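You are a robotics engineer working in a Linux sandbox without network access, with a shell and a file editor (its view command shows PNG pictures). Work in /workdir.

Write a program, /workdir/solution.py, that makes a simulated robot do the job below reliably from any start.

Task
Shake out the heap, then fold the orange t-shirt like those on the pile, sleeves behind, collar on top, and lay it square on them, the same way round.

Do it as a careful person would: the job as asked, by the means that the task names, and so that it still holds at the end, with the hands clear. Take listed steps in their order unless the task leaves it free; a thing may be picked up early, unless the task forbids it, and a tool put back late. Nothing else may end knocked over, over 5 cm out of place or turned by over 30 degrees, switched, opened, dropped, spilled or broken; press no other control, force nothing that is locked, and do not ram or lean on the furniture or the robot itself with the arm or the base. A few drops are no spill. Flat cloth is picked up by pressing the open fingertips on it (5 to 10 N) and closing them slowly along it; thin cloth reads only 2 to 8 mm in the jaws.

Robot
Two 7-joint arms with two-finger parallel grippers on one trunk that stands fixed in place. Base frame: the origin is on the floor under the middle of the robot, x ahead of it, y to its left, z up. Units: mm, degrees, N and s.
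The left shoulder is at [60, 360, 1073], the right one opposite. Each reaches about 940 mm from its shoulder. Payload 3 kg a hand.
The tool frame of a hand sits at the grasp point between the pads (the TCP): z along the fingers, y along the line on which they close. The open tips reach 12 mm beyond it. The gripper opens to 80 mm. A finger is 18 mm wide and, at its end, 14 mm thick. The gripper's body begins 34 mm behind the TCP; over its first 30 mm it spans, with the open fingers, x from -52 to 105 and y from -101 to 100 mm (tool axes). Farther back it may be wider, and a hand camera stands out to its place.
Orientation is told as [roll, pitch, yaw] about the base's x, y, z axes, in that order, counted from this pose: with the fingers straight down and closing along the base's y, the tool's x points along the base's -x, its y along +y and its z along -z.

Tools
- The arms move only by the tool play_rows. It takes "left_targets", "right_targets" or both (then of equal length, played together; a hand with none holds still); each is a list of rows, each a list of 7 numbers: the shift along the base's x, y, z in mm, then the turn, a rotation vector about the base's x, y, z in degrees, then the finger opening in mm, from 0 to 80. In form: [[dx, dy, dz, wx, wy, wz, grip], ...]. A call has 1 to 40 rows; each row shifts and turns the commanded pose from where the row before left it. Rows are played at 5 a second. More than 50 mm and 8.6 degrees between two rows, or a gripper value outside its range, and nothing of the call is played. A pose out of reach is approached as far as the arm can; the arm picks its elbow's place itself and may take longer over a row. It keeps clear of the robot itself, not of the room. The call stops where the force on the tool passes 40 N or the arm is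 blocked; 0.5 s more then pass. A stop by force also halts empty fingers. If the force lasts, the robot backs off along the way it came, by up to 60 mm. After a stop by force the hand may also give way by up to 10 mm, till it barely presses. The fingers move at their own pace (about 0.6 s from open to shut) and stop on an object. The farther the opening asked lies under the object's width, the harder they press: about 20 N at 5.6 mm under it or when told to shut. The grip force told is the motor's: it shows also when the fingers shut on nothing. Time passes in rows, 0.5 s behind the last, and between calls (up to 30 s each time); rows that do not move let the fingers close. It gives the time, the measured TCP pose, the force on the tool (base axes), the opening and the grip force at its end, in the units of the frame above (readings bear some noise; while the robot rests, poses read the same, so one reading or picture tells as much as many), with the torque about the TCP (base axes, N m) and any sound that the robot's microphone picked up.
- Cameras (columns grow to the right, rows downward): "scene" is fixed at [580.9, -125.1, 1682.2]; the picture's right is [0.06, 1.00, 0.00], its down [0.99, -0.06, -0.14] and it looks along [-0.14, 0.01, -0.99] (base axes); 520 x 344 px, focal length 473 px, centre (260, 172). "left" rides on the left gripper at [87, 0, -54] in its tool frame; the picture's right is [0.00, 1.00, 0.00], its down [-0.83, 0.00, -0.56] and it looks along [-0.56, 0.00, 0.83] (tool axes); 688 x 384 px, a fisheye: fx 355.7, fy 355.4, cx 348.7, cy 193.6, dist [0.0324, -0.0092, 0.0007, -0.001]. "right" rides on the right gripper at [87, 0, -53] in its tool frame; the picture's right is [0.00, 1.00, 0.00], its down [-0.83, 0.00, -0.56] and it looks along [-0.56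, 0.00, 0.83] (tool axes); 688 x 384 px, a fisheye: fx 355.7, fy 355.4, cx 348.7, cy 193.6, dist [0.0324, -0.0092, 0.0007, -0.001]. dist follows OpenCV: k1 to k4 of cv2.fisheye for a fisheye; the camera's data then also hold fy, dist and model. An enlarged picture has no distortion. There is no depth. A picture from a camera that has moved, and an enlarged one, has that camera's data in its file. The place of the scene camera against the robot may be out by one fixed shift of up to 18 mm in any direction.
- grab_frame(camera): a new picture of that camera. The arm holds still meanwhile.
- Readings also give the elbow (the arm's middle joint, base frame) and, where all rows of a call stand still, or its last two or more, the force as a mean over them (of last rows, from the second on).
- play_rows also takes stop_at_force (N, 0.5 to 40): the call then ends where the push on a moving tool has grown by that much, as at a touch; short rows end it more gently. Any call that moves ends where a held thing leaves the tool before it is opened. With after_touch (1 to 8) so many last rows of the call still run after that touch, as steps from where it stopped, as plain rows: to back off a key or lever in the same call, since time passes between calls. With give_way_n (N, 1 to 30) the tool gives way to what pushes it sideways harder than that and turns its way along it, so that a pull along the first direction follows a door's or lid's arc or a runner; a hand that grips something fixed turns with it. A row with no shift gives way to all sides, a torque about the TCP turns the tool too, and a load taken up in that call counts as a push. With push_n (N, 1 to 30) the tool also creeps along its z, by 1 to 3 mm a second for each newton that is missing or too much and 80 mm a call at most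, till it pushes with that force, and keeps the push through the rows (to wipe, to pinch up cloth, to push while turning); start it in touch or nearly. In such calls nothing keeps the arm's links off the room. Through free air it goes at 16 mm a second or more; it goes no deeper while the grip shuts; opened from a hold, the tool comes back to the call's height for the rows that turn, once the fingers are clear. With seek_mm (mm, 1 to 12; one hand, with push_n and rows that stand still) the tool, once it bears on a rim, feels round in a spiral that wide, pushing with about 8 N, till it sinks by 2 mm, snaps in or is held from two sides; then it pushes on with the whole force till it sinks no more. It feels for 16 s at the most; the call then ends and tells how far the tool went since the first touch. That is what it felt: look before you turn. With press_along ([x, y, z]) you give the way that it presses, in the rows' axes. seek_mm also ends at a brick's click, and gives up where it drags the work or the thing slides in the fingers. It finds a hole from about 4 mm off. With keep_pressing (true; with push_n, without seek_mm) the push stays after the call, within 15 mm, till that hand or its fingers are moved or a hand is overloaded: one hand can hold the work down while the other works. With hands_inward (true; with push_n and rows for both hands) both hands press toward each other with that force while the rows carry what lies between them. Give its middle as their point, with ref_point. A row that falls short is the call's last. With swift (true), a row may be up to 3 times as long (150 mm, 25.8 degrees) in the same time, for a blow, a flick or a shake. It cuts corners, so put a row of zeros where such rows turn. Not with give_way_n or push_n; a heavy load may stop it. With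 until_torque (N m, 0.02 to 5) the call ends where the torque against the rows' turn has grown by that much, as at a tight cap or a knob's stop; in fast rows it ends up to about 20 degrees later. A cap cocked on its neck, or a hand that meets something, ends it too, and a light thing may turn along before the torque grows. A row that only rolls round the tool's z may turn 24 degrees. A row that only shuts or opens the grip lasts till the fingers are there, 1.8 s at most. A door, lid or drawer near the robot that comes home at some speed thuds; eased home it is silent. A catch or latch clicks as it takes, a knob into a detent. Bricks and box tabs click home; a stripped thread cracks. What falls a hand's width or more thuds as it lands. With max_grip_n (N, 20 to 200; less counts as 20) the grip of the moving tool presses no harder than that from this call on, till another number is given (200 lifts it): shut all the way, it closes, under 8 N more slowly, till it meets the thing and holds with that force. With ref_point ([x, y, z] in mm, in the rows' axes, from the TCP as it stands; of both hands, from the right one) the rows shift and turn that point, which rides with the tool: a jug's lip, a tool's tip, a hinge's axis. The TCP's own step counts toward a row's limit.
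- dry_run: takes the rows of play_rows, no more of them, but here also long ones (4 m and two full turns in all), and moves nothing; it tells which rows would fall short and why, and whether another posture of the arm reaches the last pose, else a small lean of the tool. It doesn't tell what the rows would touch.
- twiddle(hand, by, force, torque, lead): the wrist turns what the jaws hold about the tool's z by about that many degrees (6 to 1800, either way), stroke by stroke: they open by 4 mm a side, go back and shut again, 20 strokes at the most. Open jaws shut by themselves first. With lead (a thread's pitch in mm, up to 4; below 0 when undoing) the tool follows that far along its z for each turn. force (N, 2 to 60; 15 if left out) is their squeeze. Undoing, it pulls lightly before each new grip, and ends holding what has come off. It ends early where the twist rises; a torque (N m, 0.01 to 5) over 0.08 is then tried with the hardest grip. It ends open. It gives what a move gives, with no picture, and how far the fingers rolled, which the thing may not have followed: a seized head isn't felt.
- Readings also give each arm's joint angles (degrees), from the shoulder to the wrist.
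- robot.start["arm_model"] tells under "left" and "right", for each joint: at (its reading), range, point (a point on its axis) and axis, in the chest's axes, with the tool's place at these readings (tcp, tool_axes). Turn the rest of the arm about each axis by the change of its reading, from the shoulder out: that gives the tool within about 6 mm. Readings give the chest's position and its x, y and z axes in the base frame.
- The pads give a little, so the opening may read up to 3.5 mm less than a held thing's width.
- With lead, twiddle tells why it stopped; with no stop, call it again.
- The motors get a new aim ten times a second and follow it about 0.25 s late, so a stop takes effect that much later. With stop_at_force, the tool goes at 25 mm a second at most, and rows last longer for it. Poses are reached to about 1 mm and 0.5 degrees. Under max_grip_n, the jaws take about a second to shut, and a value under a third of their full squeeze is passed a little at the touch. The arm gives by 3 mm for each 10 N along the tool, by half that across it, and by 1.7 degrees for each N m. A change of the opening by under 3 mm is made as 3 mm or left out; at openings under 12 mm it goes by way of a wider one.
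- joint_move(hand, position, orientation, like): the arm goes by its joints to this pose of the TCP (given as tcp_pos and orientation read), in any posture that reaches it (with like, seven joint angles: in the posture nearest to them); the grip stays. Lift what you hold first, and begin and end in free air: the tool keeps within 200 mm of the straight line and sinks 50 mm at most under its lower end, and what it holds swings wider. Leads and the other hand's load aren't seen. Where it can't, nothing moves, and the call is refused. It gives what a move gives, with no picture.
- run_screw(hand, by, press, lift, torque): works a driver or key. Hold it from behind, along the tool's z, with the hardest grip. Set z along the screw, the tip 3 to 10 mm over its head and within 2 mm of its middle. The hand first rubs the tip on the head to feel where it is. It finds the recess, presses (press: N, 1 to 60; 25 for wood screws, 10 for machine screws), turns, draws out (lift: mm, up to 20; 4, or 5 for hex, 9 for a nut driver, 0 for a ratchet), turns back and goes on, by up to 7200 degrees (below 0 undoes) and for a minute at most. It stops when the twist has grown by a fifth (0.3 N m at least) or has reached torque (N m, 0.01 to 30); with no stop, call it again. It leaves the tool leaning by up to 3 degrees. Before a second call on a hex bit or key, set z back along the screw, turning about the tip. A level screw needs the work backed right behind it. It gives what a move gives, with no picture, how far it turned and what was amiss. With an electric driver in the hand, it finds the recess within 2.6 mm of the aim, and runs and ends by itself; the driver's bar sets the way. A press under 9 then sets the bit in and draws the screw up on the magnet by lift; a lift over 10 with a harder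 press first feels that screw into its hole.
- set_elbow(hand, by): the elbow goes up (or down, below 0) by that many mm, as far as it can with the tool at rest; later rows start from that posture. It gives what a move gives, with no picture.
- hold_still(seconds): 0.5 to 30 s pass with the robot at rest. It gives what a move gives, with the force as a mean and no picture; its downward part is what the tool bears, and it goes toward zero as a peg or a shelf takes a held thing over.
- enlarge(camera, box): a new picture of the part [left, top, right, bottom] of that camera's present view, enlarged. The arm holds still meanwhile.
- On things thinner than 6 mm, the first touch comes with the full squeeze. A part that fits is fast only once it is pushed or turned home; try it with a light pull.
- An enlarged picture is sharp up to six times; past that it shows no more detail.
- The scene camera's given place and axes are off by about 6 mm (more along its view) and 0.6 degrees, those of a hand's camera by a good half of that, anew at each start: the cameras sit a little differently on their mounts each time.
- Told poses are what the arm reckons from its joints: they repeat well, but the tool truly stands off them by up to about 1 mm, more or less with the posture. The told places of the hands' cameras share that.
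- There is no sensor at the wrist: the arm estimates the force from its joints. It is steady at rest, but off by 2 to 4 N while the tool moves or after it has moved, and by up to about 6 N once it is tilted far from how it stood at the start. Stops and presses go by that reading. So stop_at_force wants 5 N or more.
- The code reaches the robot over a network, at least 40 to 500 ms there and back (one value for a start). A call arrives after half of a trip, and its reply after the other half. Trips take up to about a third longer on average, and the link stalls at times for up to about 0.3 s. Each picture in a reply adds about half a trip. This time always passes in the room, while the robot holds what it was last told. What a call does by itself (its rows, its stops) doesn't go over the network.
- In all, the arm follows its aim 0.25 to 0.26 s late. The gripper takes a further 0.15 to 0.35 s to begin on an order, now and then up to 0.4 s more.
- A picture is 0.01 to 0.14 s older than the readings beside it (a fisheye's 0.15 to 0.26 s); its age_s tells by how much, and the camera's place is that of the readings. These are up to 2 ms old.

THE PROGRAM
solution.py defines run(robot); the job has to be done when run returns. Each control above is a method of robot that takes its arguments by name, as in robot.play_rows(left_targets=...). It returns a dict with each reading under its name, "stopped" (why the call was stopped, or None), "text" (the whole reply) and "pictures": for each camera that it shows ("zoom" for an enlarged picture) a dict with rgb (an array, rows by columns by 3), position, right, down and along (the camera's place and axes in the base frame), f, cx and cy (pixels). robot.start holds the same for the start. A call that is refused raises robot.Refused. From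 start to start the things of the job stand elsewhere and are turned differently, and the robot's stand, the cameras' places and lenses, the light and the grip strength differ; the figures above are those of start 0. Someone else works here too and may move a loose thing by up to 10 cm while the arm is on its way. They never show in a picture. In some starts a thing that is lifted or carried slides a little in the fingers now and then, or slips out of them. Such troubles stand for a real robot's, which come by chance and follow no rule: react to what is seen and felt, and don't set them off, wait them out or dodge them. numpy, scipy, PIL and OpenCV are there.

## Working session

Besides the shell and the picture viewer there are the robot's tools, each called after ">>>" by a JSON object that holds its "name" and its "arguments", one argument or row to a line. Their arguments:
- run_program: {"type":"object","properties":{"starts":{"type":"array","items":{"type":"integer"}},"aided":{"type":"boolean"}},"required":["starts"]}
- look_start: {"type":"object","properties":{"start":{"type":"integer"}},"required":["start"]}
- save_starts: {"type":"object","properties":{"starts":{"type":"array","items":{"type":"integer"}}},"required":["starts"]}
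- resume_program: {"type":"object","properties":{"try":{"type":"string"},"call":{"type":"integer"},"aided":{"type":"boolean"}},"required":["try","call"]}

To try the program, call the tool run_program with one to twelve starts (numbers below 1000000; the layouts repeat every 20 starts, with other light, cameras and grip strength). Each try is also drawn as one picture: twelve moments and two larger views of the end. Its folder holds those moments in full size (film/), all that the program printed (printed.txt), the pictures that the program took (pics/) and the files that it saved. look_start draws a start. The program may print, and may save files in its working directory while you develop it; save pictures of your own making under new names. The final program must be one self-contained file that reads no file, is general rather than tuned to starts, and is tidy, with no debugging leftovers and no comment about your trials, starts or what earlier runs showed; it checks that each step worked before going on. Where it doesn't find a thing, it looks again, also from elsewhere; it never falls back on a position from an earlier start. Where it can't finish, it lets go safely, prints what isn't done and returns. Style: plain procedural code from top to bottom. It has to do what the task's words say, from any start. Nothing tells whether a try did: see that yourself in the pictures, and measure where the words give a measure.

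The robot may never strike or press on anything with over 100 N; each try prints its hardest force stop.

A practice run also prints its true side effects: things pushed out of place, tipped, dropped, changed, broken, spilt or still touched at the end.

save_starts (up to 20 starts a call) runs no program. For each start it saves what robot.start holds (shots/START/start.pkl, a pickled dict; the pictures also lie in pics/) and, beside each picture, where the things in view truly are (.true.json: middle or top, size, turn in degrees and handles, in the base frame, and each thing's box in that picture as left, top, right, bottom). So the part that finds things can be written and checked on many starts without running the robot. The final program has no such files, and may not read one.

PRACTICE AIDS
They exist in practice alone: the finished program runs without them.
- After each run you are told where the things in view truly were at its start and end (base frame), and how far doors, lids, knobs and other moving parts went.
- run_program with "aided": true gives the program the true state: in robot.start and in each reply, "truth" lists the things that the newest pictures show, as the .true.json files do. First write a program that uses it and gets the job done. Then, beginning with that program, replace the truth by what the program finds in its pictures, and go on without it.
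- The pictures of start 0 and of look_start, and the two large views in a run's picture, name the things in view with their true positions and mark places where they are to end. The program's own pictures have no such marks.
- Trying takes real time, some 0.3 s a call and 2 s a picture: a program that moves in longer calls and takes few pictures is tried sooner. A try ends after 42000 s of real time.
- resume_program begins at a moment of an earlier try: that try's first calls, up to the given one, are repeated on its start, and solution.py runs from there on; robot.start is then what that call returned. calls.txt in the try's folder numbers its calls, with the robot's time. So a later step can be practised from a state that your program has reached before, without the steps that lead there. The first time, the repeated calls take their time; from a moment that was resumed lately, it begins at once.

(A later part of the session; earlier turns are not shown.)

```bash
cd /workdir; ls dev runs; wc -l dev/*.py solution.py; cat dev/build.sh; cat dev/a_head.py dev/b_see.py
```

```text
dev:
a_head.py
b_see.py
build.sh
c_move.py
d_steps.py
e1.py
e2.py
e3.py
e3g.py
e4.py
geo.py
lib0.py
log.py
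m4.py
mock.py
mont.py
p1.py
p2.py
p3.py
t1.py
z_dev.py

runs:
002_start1
003_start0
004_start0
004_start1
004_start4
004_start5
005_start1
006_start0
006_start1
006_start11
006_start12
006_start2
006_start3
006_start4
006_start5
006_start6
006_start7
006_start8
006_start9
007_start0
008_start1
   43 dev/a_head.py
  114 dev/b_see.py
  153 dev/c_move.py
  210 dev/d_steps.py
   21 dev/e1.py
   55 dev/e2.py
  117 dev/e3.py
   25 dev/e3g.py
  105 dev/e4.py
   47 dev/geo.py
  106 dev/lib0.py
    6 dev/log.py
   32 dev/m4.py
   59 dev/mock.py
   17 dev/mont.py
   23 dev/p1.py
   18 dev/p2.py
   25 dev/p3.py
   25 dev/t1.py
   69 dev/z_dev.py
  694 solution.py
 1964 total
cd /workdir/dev; cat a_head.py b_see.py c_move.py d_steps.py z_dev.py $1 > ../solution.py
import cv2
import numpy as np
from scipy.ndimage import binary_fill_holes
from scipy.optimize import minimize
from scipy.spatial.transform import Rotation

SIDE = {'left': 1.0, 'right': -1.0}
OTHER = {'left': 'right', 'right': 'left'}

# Plan views: cell [i, j] shows the table at x = CORNER[0] + i * CELL, y = CORNER[1] + j * CELL.
CELL = 2.0
CORNER = np.array([340.0, -490.0])
CELLS = (330, 590)

# The flat shirt: u across it from its middle, v along it from the hem.
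HALF_OUTLINE = [(160, 0), (160, 240), (195, 227), (253, 314), (140, 386), (54, 432), (30, 420)]
OUTLINE = np.array(HALF_OUTLINE + [(-u, v) for u, v in HALF_OUTLINE[::-1]], float)
LENGTH = 432.0


def vec(*values):
    return np.array(values, float)


def unit(v):
    return v / max(np.linalg.norm(v), 1e-9)


def heading(degrees):
    return vec(np.cos(np.radians(degrees)), np.sin(np.radians(degrees)))


def bearing(v):
    return float(np.degrees(np.arctan2(v[1], v[0])))


def across(v):
    return vec(-v[1], v[0])


def wrap(degrees, period=360.0, middle=0.0):
    return (degrees - middle + period / 2) % period - period / 2 + middle


# ---------------------------------------------------------------- seeing

def plan_view(picture, height):
    """The picture as seen from straight above, for things at that height, and which cells it covers."""
    i, j = np.indices(CELLS)
    rays = np.dstack([CORNER[0] + i * CELL, CORNER[1] + j * CELL, np.full(CELLS, height)]) - picture['position']
    x, y, z = (rays @ np.array(picture[axis]) for axis in ('right', 'down', 'along'))
    if picture.get('model') == 'fisheye':
        radius = np.hypot(x, y) + 1e-9
        angle = np.arctan2(radius, z)
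        scale = angle * (1 + sum(k * angle ** (2 * n + 2) for n, k in enumerate(picture['dist']))) / radius
    else:
        scale = 1 / np.maximum(z, 1e-3)
    column = (picture['cx'] + picture['f'] * x * scale).astype(np.float32)
    row = (picture['cy'] + picture.get('fy', picture['f']) * y * scale).astype(np.float32)
    rgb = picture['rgb']
    covered = (z > 0) & (column > 0) & (row > 0) & (column < rgb.shape[1] - 1) & (row < rgb.shape[0] - 1)
    return cv2.remap(rgb, column, row, cv2.INTER_LINEAR).astype(np.float32), covered


def tints(plan, covered):
    """Log ratios red/green and green/blue and log brightness, each counted from the bare wood's."""
    logs = np.log(cv2.GaussianBlur(plan, (0, 0), 0.8) + 6)
    red, yellow, light = logs[..., 0] - logs[..., 1], logs[..., 1] - logs[..., 2], logs[..., 1]
    warm = covered & (red > 0.04) & (yellow > 0.12) & (plan[..., 0] > 70)
    if warm.sum() < 500:
        raise Setback('the table is not in view')
    wood = warm & (red < np.percentile(red[warm], 25) + 0.1)
    return [(layer - np.median(layer[wood])) * covered for layer in (red, yellow, light)]


def largest_patch(mask):
    mask = cv2.morphologyEx(mask.astype(np.uint8), cv2.MORPH_OPEN, np.ones((3, 3), np.uint8))
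    count, labels, stats, _ = cv2.connectedComponentsWithStats(mask)
    if count < 2:
        return np.zeros(mask.shape, bool)
    return binary_fill_holes(labels == 1 + np.argmax(stats[1:, cv2.CC_STAT_AREA]))


def places(mask):
    return np.argwhere(mask) * CELL + CORNER


def orange_patch(picture, height):
    plan, covered = plan_view(picture, height)
    red, yellow, light = tints(plan, covered)
    return largest_patch((red > 0.15) & (yellow > -0.1) & (plan[..., 0] > 40))


def cut(polygon, normal, offset):
    """The part of the polygon where point @ normal <= offset."""
    depth = polygon @ normal - offset
    kept = []
    for k in range(len(polygon)):
        if (depth[k - 1] < 0) != (depth[k] < 0):
            kept.append(polygon[k] + (polygon[k - 1] - polygon[k]) * depth[k] / (depth[k] - depth[k - 1]))
        if depth[k] < 0:
            kept.append(polygon[k])
    return np.array(kept).reshape(-1, 2)


def folded(lie, points):
    """Points of the flat shirt after the fold of a lie (x, y, turn, fold direction, fold offset)."""
    normal = heading(lie[3])
    beyond = np.maximum(points @ normal - lie[4], 0)
    return points - np.multiply.outer(2 * beyond - np.minimum(beyond, 8), normal)


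def on_table(lie, points):
    along = heading(lie[2])
    return lie[:2] + (folded(lie, np.array(points, float)) - (0, 260)) @ np.array([along, across(along)])


def silhouette(lie):
    canvas = np.zeros(CELLS, np.uint8)
    normal = heading(lie[3])
    for piece in (cut(OUTLINE, normal, lie[4]), cut(OUTLINE, -normal, -lie[4])):
        if len(piece) > 2:
            cells = (on_table(lie, piece) - CORNER) / CELL
            cv2.fillPoly(canvas, [np.int32(cells[:, ::-1] * 16)], 1, shift=4)
    return canvas


def fit_lie(mask, guesses):
    """The lie whose silhouette matches the mask best, and the share of the area that it leaves unmatched."""
    seen = mask.astype(np.uint8)

    def misfit(lie):
        return cv2.countNonZero(cv2.bitwise_xor(silhouette(lie), seen)) / max(mask_area, 1)

    mask_area = cv2.countNonZero(seen)
    results = []
    for lie in sorted(guesses, key=misfit)[:6]:
        for size in (1.0, 0.4):
            simplex = np.vstack([lie, lie + size * np.diag([20, 20, 6, 6, 20])])
            lie = minimize(misfit, lie, method='Nelder-Mead', options={'initial_simplex': simplex, 'maxfev': 220}).x
        results.append((lie, misfit(lie)))
    return min(results, key=lambda result: result[1])


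def lies_folded_between(first, second):
    """Lies of a shirt that was held at two far-apart corners and lies to the left of the way between them."""
    corners = [vec(s * u, v) for s in (1, -1) for u, v in ((145, 15), (235, 310), (190, 245), (135, 375), (58, 420))]
    lies = []
    for a in corners:
        for b in corners:
            if np.linalg.norm(b - a) > 370:
                normal = -across(unit(b - a))
                lie = vec(0, 0, bearing(second - first) - bearing(b - a), bearing(normal), a @ normal)
                lie[:2] = (first + second) / 2 - on_table(lie, (a + b) / 2)
                lies.append(lie)
    return lies
```

```bash
cd /workdir; cat dev/c_move.py dev/d_steps.py
```

```text
# ---------------------------------------------------------------- moving

class Setback(Exception):
    """A step did not work; the text says which."""


rig = {}
hands = {'left': {}, 'right': {}}
FINGERS_DOWN = np.diag([-1.0, 1.0, -1.0])
TIP = 12.0
PINCH_GAP = 44.0


def note(reply):
    for name, hand in hands.items():
        if name + '_tcp_pos' in reply:
            hand['pos'] = np.array(reply[name + '_tcp_pos'], float)
            hand['rot'] = Rotation.from_euler('xyz', reply[name + '_orientation'], degrees=True).as_matrix() @ FINGERS_DOWN
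            hand['gap'] = reply[name + '_finger_gap']
    return reply


def tool(yaw=0.0, lean=0.0, toward=0.0):
    """Fingers down and turned by yaw, then leaning so that their tips point toward a bearing."""
    leaning = Rotation.from_rotvec([*(-lean * across(heading(toward))), 0], degrees=True)
    return (leaning * Rotation.from_euler('z', yaw, degrees=True)).as_matrix() @ FINGERS_DOWN


def lean_for(name, pos):
    """How far, and toward which bearing, the tool has to lean for the arm to reach pos with ease."""
    out = pos - vec(60, SIDE[name] * 360, 1073)
    lean = np.radians(np.arange(0, 51))
    lean = lean[pos[2] + 34 * np.cos(lean) - 108 * np.sin(lean) > rig['table'] + 5]
    stretch = np.hypot(np.hypot(out[0], out[1]) - 207 * np.sin(lean) - 88 * np.cos(lean), out[2] + 207 * np.cos(lean) - 88 * np.sin(lean))
    return float(np.argmax(stretch <= max(stretch.min(), 698))), bearing(out)


def at(name, spot, height, yaw=None, grip=None):
    """A waypoint with the fingertips at that height over a spot of the table."""
    if yaw is not None:
        hands[name]['yaw'] = yaw
    pos = vec(spot[0], spot[1], rig['table'] + TIP + height)
    return pos, tool(hands[name]['yaw'], *lean_for(name, pos)), grip


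def play(rows, **options):
    count = len(next(iter(rows.values())))
    for first in range(0, count, 40):
        part = {name + '_targets': [[float(x) for x in row] for row in rows[name][first:first + 40]] for name in rows}
        reply = note(rig['robot'].play_rows(**part, **options))
        for name in rows:
            hands[name]['grip'] = part[name + '_targets'][-1][6]
        if reply['stopped']:
            raise Setback('a move was stopped: %s' % reply['stopped'])
    return reply


def glide(*stops, step=48.0, **options):
    """Goes through the stops in straight lines. A stop gives each moving hand its (pos, rot, grip or None)."""
    names = [name for name in hands if any(name in stop for stop in stops)]
    now = {name: (hands[name]['pos'], hands[name]['rot'], hands[name]['grip']) for name in names}
    rows = {name: [] for name in names}
    for stop in stops:
        moves = {}
        for name in names:
            pos, rot, grip = stop.get(name, now[name])
            moves[name] = np.r_[pos - now[name][0], Rotation.from_matrix(rot @ now[name][1].T).as_rotvec(degrees=True)]
            now[name] = pos, rot, now[name][2] if grip is None else grip
        count = max(1, *(int(np.ceil(max(np.linalg.norm(m[:3]) / step, np.linalg.norm(m[3:]) / 8.4))) for m in moves.values()))
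        for name in names:
            rows[name] += [[*(moves[name] / count), now[name][2]]] * count
    return play(rows, **options)


def spot_of(name):
    return hands[name]['pos'][:2]


def raised(name, by):
    return hands[name]['pos'] + (0, 0, by), hands[name]['rot'], None


def parked(name):
    return at(name, (430, SIDE[name] * 500), 330, yaw=0.0, grip=80.0)


def viewpoint(name):
    hands[name]['yaw'] = 0.0
    return vec(525, SIDE[name] * 70, rig['table'] + 560), tool(0, -13), 80.0


def picture_from(name):
    return note(rig['robot'].grab_frame(camera=name))['pictures'][name]


def look(height=6.0, name='right', holding=False):
    """The shirt's outline from above, seen by one hand while the other is out of the way."""
    stop = {name: viewpoint(name)}
    if not holding:
        stop[OTHER[name]] = parked(OTHER[name])
    glide(stop)
    mask = orange_patch(picture_from(name), rig['table'] + height)
    if mask.sum() * CELL ** 2 < 12000:
        raise Setback('the orange shirt is not in view')
    return mask


def touch_down(name, spot, yaw, gap):
    """Waypoints above a spot and just over the cloth there, with both fingertips level."""
    pos = vec(*spot, rig['table'] + TIP + 15)
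    lean, toward = lean_for(name, pos)
    sideways = wrap(yaw, 180, toward)
    rot = tool(yaw, min(lean / max(np.cos(np.radians(sideways - toward)), 0.3), 24), sideways)
    hands[name]['yaw'] = yaw
    return (pos + (0, 0, 100), rot, gap), (pos, rot, gap)


def pinch(grasps, gap=PINCH_GAP):
    """Picks up cloth. A grasp is (spot, inward): the finger on the inward side is set down at the spot
    and stays there, and the other one sweeps the cloth up against it."""
    above, down, rows = {}, {}, {}
    for name, (spot, inward) in grasps.items():
        yaw = wrap(bearing(inward) - 90, 180, hands[name]['yaw'])
        above[name], down[name] = touch_down(name, spot - gap / 2 * inward, yaw, gap)
        openings = np.r_[gap, np.linspace(gap, 14, 5), 0, 0, 0]
        rows[name] = [[*(inward * max(a - b, 0.1) / 2 * 0.85), 0, 0, 0, 0, b] for a, b in zip(openings, openings[1:])]
    glide(above, down)
    play(rows, push_n=7)
    play({name: [[0] * 7, [0, 0, 8, 0, 0, 0, 0], [0, 0, 8, 0, 0, 0, 0]] for name in grasps})
    check_hold(grasps)


def check_hold(names):
    for name in names:
        if hands[name]['gap'] < 0.8:
            raise Setback('the %s hand holds no cloth' % name)


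def let_go(inwards, gap=PINCH_GAP):
    """Opens the hands so that the finger on the inward side stays in place, and lifts them off."""
    rows = {}
    for name, inward in inwards.items():
        rows[name] = [[*(-inward * gap / 6 * 0.85), 0, 0, 0, 0, gap * k / 3] for k in (1, 2, 3)]
        rows[name] += [[0, 0, up, 0, 0, 0, gap] for up in (0.2, 0.2, 10, 25, 45, 45)]
    play(rows)


def shake(names):
    down_and_up = [[35, 0, -60, 0, 0, 0, 0], [-35, 0, 60, 0, 0, 0, 0]]
    play({name: down_and_up * 2 + [[0] * 7] * 3 for name in names}, swift=True)
    check_hold(names)


# ---------------------------------------------------------------- shaking out

WIDTH = 182.0
HEM_HOLD, SLEEVE_HOLD = vec(137, 42), vec(222, 289)


def tip_toward(mask, score):
    """The point of the mask that scores highest, and the way into the cloth from it."""
    points = places(mask)
    tip = points[np.argsort(score(points))[-4:]].mean(0)
    return tip, unit(points[np.linalg.norm(points - tip, axis=1) < 55].mean(0) - tip)


def trail_out(name):
    """Lifts the shirt by one hand, shakes it and draws it out on the table, lowest point first."""
    start, end = vec(440, -40 - SIDE[name] * 190), vec(785, -40 + SIDE[name] * 245)
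    glide({name: at(name, spot_of(name), 250), OTHER[name]: parked(OTHER[name])}, {name: at(name, start, 560, yaw=0.0)})
    shake([name])
    glide({name: at(name, start, 490)}, {name: at(name, end, 45)})
    check_hold([name])


def shake_out():
    """Takes the shirt by two opposite ends, shakes it and lays it down; gives the two places."""
    mask = look(20)
    middle = places(mask).mean(0)
    tip, inward = tip_toward(mask, lambda points: np.linalg.norm(points - middle, axis=1))
    name = 'right' if tip[1] < 60 else 'left'
    if name == 'left':
        glide({'right': parked('right')})
    pinch({name: (tip + 48 * inward, inward)})
    for _ in range(3):
        trail_out(name)
        holder, name = name, OTHER[name]
        mask = look(8, name, holding=True)
        tip, inward = tip_toward(mask, lambda points: np.linalg.norm(points - spot_of(holder), axis=1))
        length = np.linalg.norm(tip - spot_of(holder))
        log('rope', length)
        pinch({name: (tip + 48 * inward, inward)})
        if length > 440:
            break
        let_go({holder: vec(0, 0)})
    else:
        raise Setback('the shirt does not hang out to its full length')
    span = np.linalg.norm(spot_of('left') - spot_of('right')) + 10

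    def pair(x, height, slack=0.0):
        return {name: at(name, (x, -15 + SIDE[name] * (span - slack) / 2), height, yaw=0.0) for name in hands}

    glide({name: at(name, spot_of(name), 150) for name in hands}, pair(700, 420))
    shake(hands)
    glide(pair(850, 370), pair(850, 330), pair(480, 30), pair(450, 12, 8))
    check_hold(hands)
    ends = spot_of('left'), spot_of('right')
    let_go({name: vec(0, 0) for name in hands})
    return ends


# ---------------------------------------------------------------- folding

def lies_free(lie, point):
    """Whether no distant part of the shirt lies on or under this point of it."""
    normal = heading(lie[3])
    beyond = point @ normal - lie[4]
    twin = point - 2 * beyond * normal
    return abs(beyond) < 45 or cv2.pointPolygonTest(OUTLINE.astype(np.float32), tuple(map(float, twin)), True) < -15


def side_grasps(mask, lie, side):
    """Grasps for the hem's corner and the sleeve's end on one side, set on the outline as it is seen."""
    grasps = []
    for corner, inner, spot in (((160, 0), (110, 50), (138, 48)), ((253, 314), (190, 302), (222, 286))):
        corner, inner, spot = (vec(side * u, v) for u, v in (corner, inner, spot))
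        expected, outward = on_table(lie, corner), unit(on_table(lie, corner) - on_table(lie, inner))
        tip, inward = tip_toward(mask, lambda points: (points - expected) @ outward - 0.5 * np.linalg.norm(points - expected, axis=1))
        if abs(spot @ heading(lie[3]) - lie[4]) < 55 or np.linalg.norm(tip - expected) > 25:
            grasps.append((tip + 48 * inward, inward))
        else:
            along = unit(on_table(lie, spot + (0, 1)) - on_table(lie, spot))
            grasps.append((on_table(lie, spot) + 0.7 * (tip - expected), along if corner[1] < 100 else -along))
    return grasps


def turn_over(ends, rest, arch=0.8, step=32.0):
    """Carries what the hands hold in an arch to the ends, where it comes to rest at that height."""
    starts = {name: spot_of(name) for name in ends}
    stops = []
    for share, rise in ((0.2, 0.5), (0.45, 1.0), (0.6, 1.0), (0.85, 0.5), (1.0, 0.0)):
        stops.append({name: at(name, starts[name] + share * (ends[name] - starts[name]),
                               rest + rise * arch * np.linalg.norm(ends[name] - starts[name]) / 2 * 0.9) for name in ends})
    glide(*stops, step=step)
    check_hold(ends)


def lay_and_fold(mask, lie, side):
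    """Hangs the shirt from one side, lays it on its front and folds that side in. Gives the lie expected."""
    hem, sleeve = side_grasps(mask, lie, side)
    sleeve_hand = 'left' if sleeve[0][1] > hem[0][1] else 'right'
    hem_hand, sense = OTHER[sleeve_hand], SIDE[sleeve_hand]
    grasps = {hem_hand: hem, sleeve_hand: sleeve}
    swing = wrap(sense * 90 - bearing(sleeve[0] - hem[0]))
    for name in hands:
        hands[name]['yaw'] = -swing / 2
    pinch(grasps)
    chord = SLEEVE_HOLD - HEM_HOLD
    span = np.linalg.norm(chord)
    log('span', np.linalg.norm(spot_of('left') - spot_of('right')), span, 'swing', swing)
    yaws = {name: hands[name]['yaw'] + swing for name in hands}
    middle = (spot_of('left') + spot_of('right')) / 2
    half = span / 2 * heading(90 - swing / 2)

    def pair(x, height, y=0.0):
        return {name: at(name, (x, y + SIDE[name] * span / 2), height, yaw=yaws[name]) for name in hands}

    glide({name: at(name, middle + SIDE[name] * half, 260, yaw=yaws[name] - swing / 2) for name in hands}, pair(620, 520))
    shake(hands)
    way = choose_way(sense, side)
    first, last, y = (880, 395, sense * 40) if way < 0 else (400, 880, 0)
    glide(pair(first, 500, y), pair(first, 460, y), pair(last - way * 45, 50, y), pair(last, 18, y))
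    check_hold(hands)
    peek('laid')
    along = (vec(0, sense) * chord[1] + vec(-way, 0) * chord[0]) / span
    inward = (vec(-way, 0) * chord[1] - vec(0, sense) * chord[0]) / span
    origin = spot_of(hem_hand) + HEM_HOLD[0] * inward + (260 - HEM_HOLD[1]) * along
    ends = {name: spot_of(name) + (2 * (hold[0] - WIDTH / 2) - 4) * inward for name, hold in ((hem_hand, HEM_HOLD), (sleeve_hand, SLEEVE_HOLD))}
    turn_over(ends, 14)
    let_go({name: heading(bearing(grasps[name][1]) + swing) for name in hands})
    turn = bearing(along) - 90
    return vec(*origin, turn, 180 if heading(turn) @ inward > 0 else 0, WIDTH / 2)


def fold_other_side(mask, lie):
    side = -np.sign(heading(lie[3])[0])
    normal = heading(lie[2] + lie[3])
    crease = on_table(lie, lie[4] * heading(lie[3])) @ normal - WIDTH
    hem, sleeve = side_grasps(mask, lie, side)
    sleeve_hand = 'left' if sleeve[0][1] > hem[0][1] else 'right'
    grasps = {OTHER[sleeve_hand]: hem, sleeve_hand: sleeve}
    ends = {}
    for name, (spot, inward) in grasps.items():
        held = spot - 3 * inward
        ends[name] = held + (2 * (crease - held @ normal) - 8) * normal
    pinch(grasps)
    turn_over(ends, 18)
    let_go({name: grasps[name][1] for name in hands})


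def box_of(mask, along):
    """Middle, lengthwise direction (the one nearer to along), length and width of the mask's box."""
    points = places(mask).astype(np.float32)
    turn = wrap(cv2.minAreaRect(points)[2], 90, bearing(along))
    axes = np.array([heading(turn), across(heading(turn))])
    low, high = np.percentile(points @ axes.T, [0.3, 99.7], axis=0)
    return (low + high) / 2 @ axes, axes[0], *(high - low + 3)


def end_of(mask, middle, outward):
    offsets = places(mask) - middle
    return middle + outward * (offsets @ outward)[np.abs(offsets @ across(outward)) < 10].max()


def swing_strip(mask, collar):
    """Presses on both ends of the strip and slides it round until its collar points at the robot."""
    middle, collar, length, width = box_of(mask, collar)
    collar_hand = 'left' if collar[1] > 0 else 'right'
    swing = wrap(SIDE[collar_hand] * 165 - bearing(collar))
    ways = {collar_hand: collar, OTHER[collar_hand]: -collar}
    half = length / 2 - 48
    above, down, rows = {}, {}, {}
    for name, way in ways.items():
        above[name], down[name] = touch_down(name, middle + half * way, -swing / 2, 30.0)
    glide(above, down)
    goal = vec(650, -SIDE[collar_hand] * 15)
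    for name, way in ways.items():
        shares = np.linspace(0, 1, 15)
        track = np.array([middle + share * (goal - middle) + half * heading(bearing(way) + share * swing) for share in shares])
        last = touch_down(name, track[-1], swing / 2, 30.0)[1][1]
        turn = Rotation.from_matrix(last @ hands[name]['rot'].T).as_rotvec(degrees=True) / (len(track) - 1)
        rows[name] = [[0, 0, 0, 0, 0, 0, 30]] + [[*step, 0, *turn, 30] for step in np.diff(track, axis=0)]
    play(rows, push_n=DEV['press'])
    glide({name: raised(name, 130) for name in hands})
    return heading(bearing(collar) + swing)


def side_by_side(spots, inward, gap):
    """Pinches two close spots of one edge, the hand cameras turned outward."""
    first, second = sorted(spots, key=lambda spot: -spot[1])
    turn = bearing(first - second) - 90
    for name in hands:
        hands[name]['yaw'] = turn - SIDE[name] * 90
    apart = unit(first - second) * 110
    glide({'left': at('left', first + apart, 200), 'right': at('right', second - apart, 200)})
    pinch({'left': (first, inward), 'right': (second, inward)}, gap)


def part_hands():
    apart = unit(spot_of('left') - spot_of('right')) * 110
    glide({name: at(name, spot_of(name) + SIDE[name] * apart, 220) for name in hands})


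def fold_in_half(mask, collar, depth, gap, arch):
    middle, collar, length, width = box_of(mask, collar)
    spots = [end_of(mask, middle + s * 68 * across(collar), collar) - (depth + 4) * collar for s in (1, -1)]
    side_by_side(spots, -collar, gap)
    travel = 2 * np.mean((np.array(spots) - middle) @ collar) + 8
    turn_over({name: spot_of(name) - travel * collar for name in hands}, 22, arch)
    let_go({name: -collar for name in hands}, gap)
    part_hands()
    return -collar
```

```bash
cd /workdir; cat dev/z_dev.py dev/e4.py; cat dev/t1.py dev/mont.py
```

```text
# ---------------------------------------------------------------- dev
import pickle, time, traceback
DEV = {'n': 0, 't0': time.time(), 'truth': {}, 'clock': 0}
STARTS = {0: [627, 122, 1006], 1: [618, 158, 1015], 2: [581, 116, 1105], 3: [679, 44, 1062], 4: [407, 55, 1051], 5: [478, 78, 1003], 6: [664, 152, 1054], 7: [561, 141, 1084], 8: [522, 151, 1047], 9: [581, 108, 1013], 10: [534, 130, 1033], 11: [478, 81, 1011], 12: [526, 98, 1112], 13: [678, 135, 1110], 14: [629, 152, 1067], 15: [407, 56, 1072], 16: [536, 118, 1042], 17: [596, 154, 1105], 18: [630, 117, 1096], 19: [538, 139, 1008]}

def fmt(x):
    if isinstance(x, (np.ndarray, list, tuple)):
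        return '[' + ','.join(fmt(y) for y in x) + ']'
    if isinstance(x, (float, np.floating)):
        return '%.3f' % x if 0 < abs(x) < 1 else ('%.1f' % x if abs(x) < 100 else '%.0f' % x)
    return str(x)

def log(*a):
    with open('log.txt', 'a') as f:
        f.write('%4.0f %5.1f ' % (time.time() - DEV['t0'], DEV['clock']) + ' '.join(fmt(x) for x in a) + '\n')

_note = note
def note(reply):
    _note(reply)
    DEV['clock'] = reply.get('clock', DEV['clock'])
    for t in reply.get('truth') or []:
        DEV['truth'][t['name'][:5] + ('_top' if t['name'].startswith('folded') and t['centre'][2] > 765 else '')] = t
    return reply

_play = play
def play(rows, **options):
    import sys
    f = sys._getframe(1); who = []
    while f and len(who) < 3 and f.f_code.co_name != 'run':
        who.append(f.f_code.co_name); f = f.f_back
    want = {n: hands[n]['pos'] + np.sum(np.array(rows[n], float)[:, :3], 0) for n in rows}
    try:
        r = _play(rows, **options)
    except Setback as e:
        log('   STOP', '<'.join(who), str(e), *[(n[0], hands[n]['pos']) for n in rows]); raise
    DEV['calls'] = DEV.get('calls', 0) + 1
    log('   ', '<'.join(who), *['%s %s miss %.0f gap %.1f F %s J %s' % (n[0].upper(), fmt(hands[n]['pos']), np.linalg.norm(want[n] - hands[n]['pos']), hands[n]['gap'], fmt(np.round(r[n + '_wrist_force']).astype(int)), fmt(np.round(r[n + '_joint angles']).astype(int))) for n in rows])
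    return r

def save(p, tag):
    DEV['n'] += 1
    pickle.dump((p, dict(DEV['truth'])), open('%02d_%s.pkl' % (DEV['n'], tag), 'wb'))
    t = DEV['truth'].get('small', {})
    log('pic', DEV['n'], tag, *[t.get(k) for k in ('own_corners', 'neck', 'lies_open', 'top_z')])

_picture_from = picture_from
def picture_from(name):
    p = _picture_from(name)
    save(p, DEV.get('tag', 'look'))
    return p

def peek(tag, cams=('scene',)):
    for c in cams:
        save(note(rig['robot'].grab_frame(camera=c))['pictures'][c], tag + '_' + c)

def stage(tag):
    DEV['tag'] = tag
    log('STAGE', tag)

def begin(robot):
    rig['robot'] = robot
    rig['table'] = 738.0
    note(robot.start)
    for name, hand in hands.items():
        hand['grip'] = 0.0 if hand['gap'] < 13 else min(80.0, hand['gap'])
        hand['yaw'] = bearing(hand['rot'][:, 1]) - 90
    p = np.array(robot.start['left_tcp_pos'])
    DEV['v'] = min(STARTS, key=lambda k: np.linalg.norm(p - STARTS[k]))

def choose_way(sense, side):
    peek('hang', ('left', 'right', 'scene'))
    T = np.array(DEV['truth']['small']['own_corners'])
    hem = int(np.argmax(T[:2, 2]))
    way = -1 if (hem == 0) == (sense < 0) else 1
    log('hem', hem, 'sense', sense, 'way', way)
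    return way

def view_pile():
    glide({'left': (vec(640, 420, 1150), tool(0, -34), 80.0), 'right': parked('right')})
    hands['left']['yaw'] = 0.0
    picture_from('left')
    P = DEV['truth']['folde_top']
    log('pile', P['centre'], P['yaw'] + 90)
    return vec(*P['centre'][:2]), heading(P['yaw'] + 90)

def transport(mask, collar, mode, lift):
    middle, collar, length, width = box_of(mask, collar)
    log('packet', middle, bearing(collar), length, width)
    pile, way = view_pile()
    if mode == 'corner':
        offset = vec(-length / 2, width / 2)
    else:
        offset = vec(0, width / 2)
    hands['left']['yaw'] = 20.0
    outward = unit(offset @ np.array([collar, across(collar)]))
    edge = end_of(mask, middle, outward)
    pinch({'left': (edge - (44 if mode == 'corner' else 36) * outward, -outward)}, 50.0)
    reach = np.linalg.norm(spot_of('left') - middle)
    start = spot_of('left')
    final = unit(pile - start + 80 * unit(pile - start) - 0 * outward)
    end = pile + reach * final
    yaw = hands['left']['yaw'] + wrap(bearing(final) - bearing(outward))
    glide({'left': at('left', start + 60 * unit(final + outward), 44 + lift)}, {'left': at('left', pile - 20 * final, 44 + lift, yaw=yaw)}, step=30)
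    peek('climb')
    glide({'left': at('left', end - 30 * final, 44 + 30)}, {'left': at('left', end, 44 + 12)}, step=25)
    check_hold(['left'])
    let_go({'left': -final})
    stage('placed')
    view_pile()
    glide({'left': (vec(450, 250, 1000), tool(35, 10, 35), 80.0)})
    picture_from('left')

def run(robot):
    begin(robot)
    v = DEV['v']
    half = ((46, 44), (32, 36), (23, 30))[v % 3]
    DEV['press'] = (7, 4)[v % 2]
    arch = (0.8, 0.45)[v // 3 % 2]
    mode, lift = (('corner', 30), ('edge', 50), ('corner', 70), ('edge', 110))[v // 3 % 4]
    log('variant', v, half, arch, mode, lift)
    try:
        for attempt in range(2):
            try:
                stage('heap')
                ends = shake_out()
                stage('spread')
                mask = look()
                lie, misfit = fit_lie(mask, lies_folded_between(*ends))
                sides = [s for s in (1, -1) if lies_free(lie, HEM_HOLD * (s, 1)) and lies_free(lie, SLEEVE_HOLD * (s, 1))]
                log('lie', lie, misfit, sides)
                if misfit > 0.22 or not sides:
                    raise Setback('tangled')
                side = max(sides, key=lambda s: abs((on_table(lie, HEM_HOLD * (s, 1)) - on_table(lie, SLEEVE_HOLD * (s, 1)))[1]) - abs(on_table(lie, HEM_HOLD * (s, 1))[1]))
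                lie = lay_and_fold(mask, lie, side)
                break
            except Setback as e:
                log('SETBACK', str(e))
                if attempt or DEV['clock'] > 90: raise
                let_go({name: vec(0, 0) for name in hands})
        stage('fold1')
        mask = look(10)
        log('expected', lie)
        lie, misfit = fit_lie(mask, [lie])
        log('lie', lie, misfit)
        if misfit > 0.3: raise Setback('fold1 bad')
        fold_other_side(mask, lie)
        stage('fold2')
        mask = look(12)
        collar = heading(lie[2] + 90)
        log('strip', *box_of(mask, collar))
        collar = swing_strip(mask, collar)
        stage('swung')
        mask = look(12)
        log('strip', *box_of(mask, collar))
        try:
            collar = fold_in_half(mask, collar, *half, arch)
        except Setback as e:
            log('SETBACK', str(e))
            let_go({name: vec(0, 0) for name in hands}); part_hands()
            mask = look(12)
            collar = fold_in_half(mask, collar, 46, 44, arch)
        stage('half')
        mask = look(18)
        stage('pile')
        transport(mask, collar, mode, lift)
        print('done', v)
    except Exception as e:
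        log('END', traceback.format_exc()[-600:])
        print('gave up', v, DEV.get('tag'), str(e)[:80])
        try:
            let_go({name: vec(0, 0) for name in hands}); stage('end'); look()
        except Exception as e:
            log('END2', str(e))
import sys,glob,time; sys.path.insert(0,'dev')
import pickle
from mont import mont
class Setback(Exception): pass
exec(open('dev/a_head.py').read()); exec(open('dev/b_see.py').read())
def show(p,mask,lie=None,txt='',pts=(),z=744,box=(20,290,20,400)):
    im=plan_view(p,z)[0].astype(np.uint8)[...,::-1].copy()
    cv2.drawContours(im,cv2.findContours(mask.astype(np.uint8),cv2.RETR_LIST,cv2.CHAIN_APPROX_NONE)[0],-1,(0,255,0),1)
    if lie is not None:
        n=heading(lie[3])
        for pc in (cut(OUTLINE,n,lie[4]),cut(OUTLINE,-n,-lie[4])):
            if len(pc)>2: cv2.polylines(im,[np.int32(((on_table(lie,pc)-CORNER)/CELL)[:,::-1]*16)],True,(255,0,0),1,cv2.LINE_AA,shift=4)
    for q in pts: cv2.circle(im,tuple(np.int32((np.array(q[:2])-CORNER)/CELL)[::-1].tolist()),3,(255,255,255),-1)
    im=im[box[0]:box[1],box[2]:box[3]][::-1,::-1].copy(); cv2.putText(im,txt,(3,14),0,0.45,(0,0,0),1)
    return im
if __name__=='__main__':
  ims=[]
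  for k in (0,1,3,4,6,7,8,9,11,12):
    for f in sorted(glob.glob(f'runs/006_start{k}/*topzoom.pkl'))[:2]:
        p,T=pickle.load(open(f,'rb'))
        m=orange_patch(p,744)
        a,b=(vec(815,-285),vec(815,185)) if k%3==1 else (vec(435,185),vec(435,-285))
        t0=time.time(); lie,e=fit_lie(m,lies_folded_between(a,b))
        ims.append(show(p,m,lie,'%s %.3f %.1fs'%(f[14:21],e,time.time()-t0)))
  mont(ims,'/tmp/m.png',4,380)
import sys,cv2,numpy as np,os
def mont(files,out,cols=3,w=688,label=True):
    ims=[]
    for f in files:
        im=cv2.imread(f) if isinstance(f,str) else f
        im=cv2.resize(im,(w,int(im.shape[0]*w/im.shape[1])),interpolation=cv2.INTER_AREA)
        if label and isinstance(f,str): cv2.putText(im,'/'.join(f.split('/')[-2:]),(3,14),0,0.45,(255,255,255),1)
        ims.append(im)
    rows=[]
    for i in range(0,len(ims),cols):
        r=ims[i:i+cols]; h=max(x.shape[0] for x in r)
        R=np.zeros((h,w*cols,3),np.uint8)
        for j,x in enumerate(r): R[:x.shape[0],j*w:(j+1)*w]=x
        rows.append(R)
    cv2.imwrite(out,np.vstack(rows))
if __name__=='__main__':
    mont(sys.argv[4:],sys.argv[1],int(sys.argv[2]),int(sys.argv[3]))
```

>>> {"name": "run_program", "arguments": {
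  "starts": [0,1,2,3,4,5,6,7,8,9,10,11],
  "aided": true
}}

```text
start 0: the program ran to its end; ended at 83 s after 30 calls; force stops 0; side effects: none; picture: runs/009_start0/film.png
truly, at the start (base frame, mm): small t-shirt middle [612.0, -149.0, 772.0], its own corners (two of the hem, then the upper outer ends) [[691.0, -145.0, 741.0], [619.0, -154.0, 741.0], [563.0, -51.0, 741.0], [667.0, -226.0, 741.0]], the middle of its top edge [528.0, -127.0, 745.0], 20% lying open; folded t-shirt middle [594.0, 464.0, 771.0], turned -66.0 degrees; folded t-shirt middle [606.0, 460.0, 750.0], turned -69.0 degrees
truly, at the end (base frame, mm): small t-shirt middle [736.0, -200.0, 761.0], its own corners (two of the hem, then the upper outer ends) [[703.0, -99.0, 748.0], [716.0, -127.0, 751.0], [635.0, -134.0, 742.0], [701.0, -113.0, 741.0]], the middle of its top edge [667.0, -187.0, 754.0], 23% lying open; folded t-shirt middle [594.0, 464.0, 771.0], turned -66.0 degrees; folded t-shirt middle [606.0, 460.0, 750.0], turned -69.0 degrees
gave up 0 heap the left hand holds no cloth

start 1: the program ran to its end; ended at 79 s after 30 calls; force stops 0; side effects: none; picture: runs/009_start1/film.png
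truly, at the start (base frame, mm): small t-shirt middle [615.0, -153.0, 775.0], its own corners (two of the hem, then the upper outer ends) [[608.0, -197.0, 741.0], [588.0, -147.0, 742.0], [606.0, -37.0, 741.0], [673.0, -193.0, 741.0]], the middle of its top edge [616.0, -124.0, 797.0], 18% lying open; folded t-shirt middle [597.0, 464.0, 771.0], turned -119.0 degrees; folded t-shirt middle [601.0, 456.0, 750.0], turned -121.0 degrees
truly, at the end (base frame, mm): small t-shirt middle [727.0, -204.0, 761.0], its own corners (two of the hem, then the upper outer ends) [[659.0, -90.0, 742.0], [635.0, -100.0, 748.0], [630.0, -136.0, 781.0], [788.0, -130.0, 741.0]], the middle of its top edge [699.0, -227.0, 772.0], 25% lying open; folded t-shirt middle [597.0, 464.0, 771.0], turned -119.0 degrees; folded t-shirt middle [601.0, 456.0, 750.0], turned -121.0 degrees
gave up 1 heap the left hand holds no cloth

start 2: the program ran to its end; ended at 109 s after 39 calls; force stops 0; side effects: none; picture: runs/009_start2/film.png
truly, at the start (base frame, mm): small t-shirt middle [612.0, -149.0, 772.0], its own corners (two of the hem, then the upper outer ends) [[691.0, -145.0, 741.0], [619.0, -154.0, 741.0], [563.0, -51.0, 741.0], [667.0, -226.0, 741.0]], the middle of its top edge [528.0, -127.0, 745.0], 20% lying open
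truly, at the end (base frame, mm): small t-shirt middle [634.0, 6.0, 754.0], its own corners (two of the hem, then the upper outer ends) [[534.0, -174.0, 751.0], [668.0, 6.0, 741.0], [778.0, 182.0, 742.0], [514.0, -127.0, 741.0]], the middle of its top edge [645.0, 61.0, 741.0], 37% lying open; folded t-shirt middle [650.0, 445.0, 771.0], turned -92.0 degrees; folded t-shirt middle [660.0, 435.0, 750.0], turned -95.0 degrees
gave up 2 heap the right hand holds no cloth

start 3: the program ran to its end; ended at 72 s after 30 calls; force stops 0; side effects: none; picture: runs/009_start3/film.png
truly, at the start (base frame, mm): small t-shirt middle [612.0, -149.0, 772.0], its own corners (two of the hem, then the upper outer ends) [[691.0, -145.0, 741.0], [619.0, -154.0, 741.0], [563.0, -51.0, 741.0], [667.0, -226.0, 741.0]], the middle of its top edge [528.0, -127.0, 745.0], 20% lying open
truly, at the end (base frame, mm): small t-shirt middle [624.0, -104.0, 753.0], its own corners (two of the hem, then the upper outer ends) [[415.0, 13.0, 742.0], [628.0, -118.0, 742.0], [772.0, -272.0, 759.0], [514.0, 44.0, 743.0]], the middle of its top edge [673.0, -107.0, 742.0], 43% lying open; folded t-shirt middle [632.0, 390.0, 771.0], turned -58.0 degrees; folded t-shirt middle [644.0, 386.0, 750.0], turned -60.0 degrees
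gave up 3 heap the left hand holds no cloth

start 4: the program ran to its end; ended at 116 s after 43 calls; force stops 0; side effects: none; picture: runs/009_start4/film.png
truly, at the start (base frame, mm): small t-shirt middle [615.0, -127.0, 775.0], its own corners (two of the hem, then the upper outer ends) [[622.0, -83.0, 741.0], [642.0, -133.0, 742.0], [624.0, -243.0, 741.0], [557.0, -87.0, 741.0]], the middle of its top edge [614.0, -157.0, 796.0], 18% lying open
truly, at the end (base frame, mm): small t-shirt middle [552.0, -9.0, 747.0], its own corners (two of the hem, then the upper outer ends) [[714.0, 164.0, 742.0], [731.0, -154.0, 745.0], [480.0, -209.0, 746.0], [445.0, 197.0, 742.0]], the middle of its top edge [597.0, 0.0, 758.0], 62% lying open; folded t-shirt middle [624.0, 480.0, 771.0], turned -109.0 degrees; folded t-shirt middle [630.0, 471.0, 750.0], turned -111.0 degrees
gave up 4 spread the left hand holds no cloth

start 5: the program ran to its end; ended at 155 s after 58 calls; force stops 0; side effects: none; picture: runs/009_start5/film.png
truly, at the start (base frame, mm): small t-shirt middle [618.0, -131.0, 772.0], its own corners (two of the hem, then the upper outer ends) [[539.0, -136.0, 741.0], [611.0, -127.0, 741.0], [667.0, -229.0, 741.0], [563.0, -54.0, 741.0]], the middle of its top edge [702.0, -153.0, 745.0], 21% lying open
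truly, at the end (base frame, mm): small t-shirt middle [648.0, -106.0, 752.0], its own corners (two of the hem, then the upper outer ends) [[671.0, -11.0, 769.0], [609.0, 106.0, 750.0], [481.0, 13.0, 745.0], [826.0, -263.0, 758.0]], the middle of its top edge [695.0, -91.0, 768.0], 41% lying open; folded t-shirt middle [629.0, 476.0, 771.0], turned -108.0 degrees; folded t-shirt middle [636.0, 467.0, 750.0], turned -111.0 degrees
gave up 5 heap the left hand holds no cloth

start 6: the program ran to its end; ended at 161 s after 60 calls; force stops 0; side effects: none; picture: runs/009_start6/film.png
truly, at the start (base frame, mm): small t-shirt middle [615.0, -127.0, 775.0], its own corners (two of the hem, then the upper outer ends) [[622.0, -83.0, 741.0], [642.0, -133.0, 742.0], [624.0, -243.0, 741.0], [557.0, -87.0, 741.0]], the middle of its top edge [614.0, -157.0, 796.0], 18% lying open; folded t-shirt middle [630.0, 390.0, 771.0], turned -65.0 degrees; folded t-shirt middle [642.0, 386.0, 750.0], turned -67.0 degrees
truly, at the end (base frame, mm): small t-shirt middle [518.0, -47.0, 750.0], its own corners (two of the hem, then the upper outer ends) [[459.0, 206.0, 742.0], [670.0, 7.0, 742.0], [429.0, -240.0, 745.0], [629.0, -52.0, 741.0]], the middle of its top edge [498.0, -195.0, 753.0], 42% lying open; folded t-shirt middle [630.0, 390.0, 771.0], turned -65.0 degrees; folded t-shirt middle [642.0, 386.0, 750.0], turned -67.0 degrees
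gave up 6 spread tangled

start 7: the program ran to its end; ended at 110 s after 39 calls; force stops 0; side effects: none; picture: runs/009_start7/film.png
truly, at the start (base frame, mm): small t-shirt middle [618.0, -131.0, 772.0], its own corners (two of the hem, then the upper outer ends) [[539.0, -135.0, 741.0], [611.0, -126.0, 741.0], [667.0, -229.0, 741.0], [563.0, -54.0, 741.0]], the middle of its top edge [702.0, -153.0, 745.0], 21% lying open
truly, at the end (base frame, mm): small t-shirt middle [656.0, 16.0, 752.0], its own corners (two of the hem, then the upper outer ends) [[555.0, 124.0, 743.0], [790.0, 224.0, 741.0], [667.0, 30.0, 741.0], [496.0, -159.0, 743.0]], the middle of its top edge [619.0, -104.0, 744.0], 53% lying open; folded t-shirt middle [643.0, 456.0, 771.0], turned -111.0 degrees; folded t-shirt middle [648.0, 448.0, 750.0], turned -113.0 degrees
gave up 7 heap the right hand holds no cloth

start 8: the program ran to its end; ended at 176 s after 68 calls; force stops 0; side effects: none; picture: runs/009_start8/film.png
truly, at the start (base frame, mm): small t-shirt middle [615.0, -127.0, 775.0], its own corners (two of the hem, then the upper outer ends) [[622.0, -83.0, 741.0], [642.0, -133.0, 742.0], [624.0, -243.0, 741.0], [557.0, -87.0, 741.0]], the middle of its top edge [614.0, -156.0, 796.0], 18% lying open; folded t-shirt middle [625.0, 437.0, 771.0], turned -63.0 degrees; folded t-shirt middle [637.0, 431.0, 750.0], turned -65.0 degrees
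truly, at the end (base frame, mm): small t-shirt middle [576.0, 19.0, 749.0], its own corners (two of the hem, then the upper outer ends) [[488.0, 145.0, 747.0], [560.0, 48.0, 742.0], [809.0, 62.0, 747.0], [652.0, -73.0, 751.0]], the middle of its top edge [646.0, -135.0, 742.0], 51% lying open; folded t-shirt middle [625.0, 437.0, 771.0], turned -63.0 degrees; folded t-shirt middle [637.0, 431.0, 750.0], turned -65.0 degrees
gave up 8 fold1 fold1 bad

start 9: the program ran to its end; ended at 151 s after 58 calls; force stops 0; side effects: none; picture: runs/009_start9/film.png
truly, at the start (base frame, mm): small t-shirt middle [615.0, -153.0, 775.0], its own corners (two of the hem, then the upper outer ends) [[608.0, -197.0, 741.0], [588.0, -147.0, 742.0], [605.0, -38.0, 741.0], [673.0, -193.0, 741.0]], the middle of its top edge [616.0, -124.0, 797.0], 18% lying open; folded t-shirt middle [593.0, 415.0, 771.0], turned -99.0 degrees; folded t-shirt middle [602.0, 400.0, 750.0], turned -101.0 degrees
truly, at the end (base frame, mm): small t-shirt middle [633.0, 9.0, 753.0], its own corners (two of the hem, then the upper outer ends) [[786.0, 223.0, 752.0], [656.0, 48.0, 749.0], [459.0, -130.0, 744.0], [709.0, 0.0, 741.0]], the middle of its top edge [591.0, -135.0, 749.0], 49% lying open; folded t-shirt middle [593.0, 415.0, 771.0], turned -99.0 degrees; folded t-shirt middle [602.0, 400.0, 750.0], turned -101.0 degrees
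gave up 9 heap the right hand holds no cloth

start 10: the program ran to its end; ended at 129 s after 46 calls; force stops 0; side effects: none; picture: runs/009_start10/film.png
truly, at the start (base frame, mm): small t-shirt middle [615.0, -127.0, 775.0], its own corners (two of the hem, then the upper outer ends) [[622.0, -83.0, 741.0], [642.0, -133.0, 742.0], [624.0, -243.0, 741.0], [557.0, -87.0, 741.0]], the middle of its top edge [614.0, -156.0, 796.0], 18% lying open; folded t-shirt middle [621.0, 396.0, 771.0], turned -69.0 degrees; folded t-shirt middle [634.0, 394.0, 750.0], turned -72.0 degrees
truly, at the end (base frame, mm): small t-shirt middle [694.0, 97.0, 757.0], its own corners (two of the hem, then the upper outer ends) [[812.0, 192.0, 742.0], [721.0, 106.0, 742.0], [606.0, -71.0, 750.0], [713.0, 60.0, 743.0]], the middle of its top edge [557.0, 57.0, 741.0], 33% lying open; folded t-shirt middle [621.0, 396.0, 771.0], turned -69.0 degrees; folded t-shirt middle [634.0, 394.0, 750.0], turned -72.0 degrees
gave up 10 heap the right hand holds no cloth

start 11: the program ran to its end; ended at 183 s after 66 calls; force stops 0; side effects: none; picture: runs/009_start11/film.png
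truly, at the start (base frame, mm): small t-shirt middle [618.0, -131.0, 772.0], its own corners (two of the hem, then the upper outer ends) [[539.0, -135.0, 741.0], [611.0, -126.0, 741.0], [667.0, -229.0, 741.0], [563.0, -54.0, 741.0]], the middle of its top edge [702.0, -153.0, 745.0], 21% lying open; folded t-shirt middle [563.0, 382.0, 771.0], turned -92.0 degrees; folded t-shirt middle [574.0, 372.0, 750.0], turned -94.0 degrees
truly, at the end (base frame, mm): small t-shirt middle [548.0, -14.0, 747.0], its own corners (two of the hem, then the upper outer ends) [[481.0, -225.0, 742.0], [588.0, -85.0, 742.0], [443.0, 219.0, 741.0], [754.0, -124.0, 742.0]], the middle of its top edge [653.0, 121.0, 742.0], 63% lying open; folded t-shirt middle [563.0, 382.0, 771.0], turned -92.0 degrees; folded t-shirt middle [574.0, 372.0, 750.0], turned -94.0 degrees
gave up 11 spread the left hand holds no cloth
```

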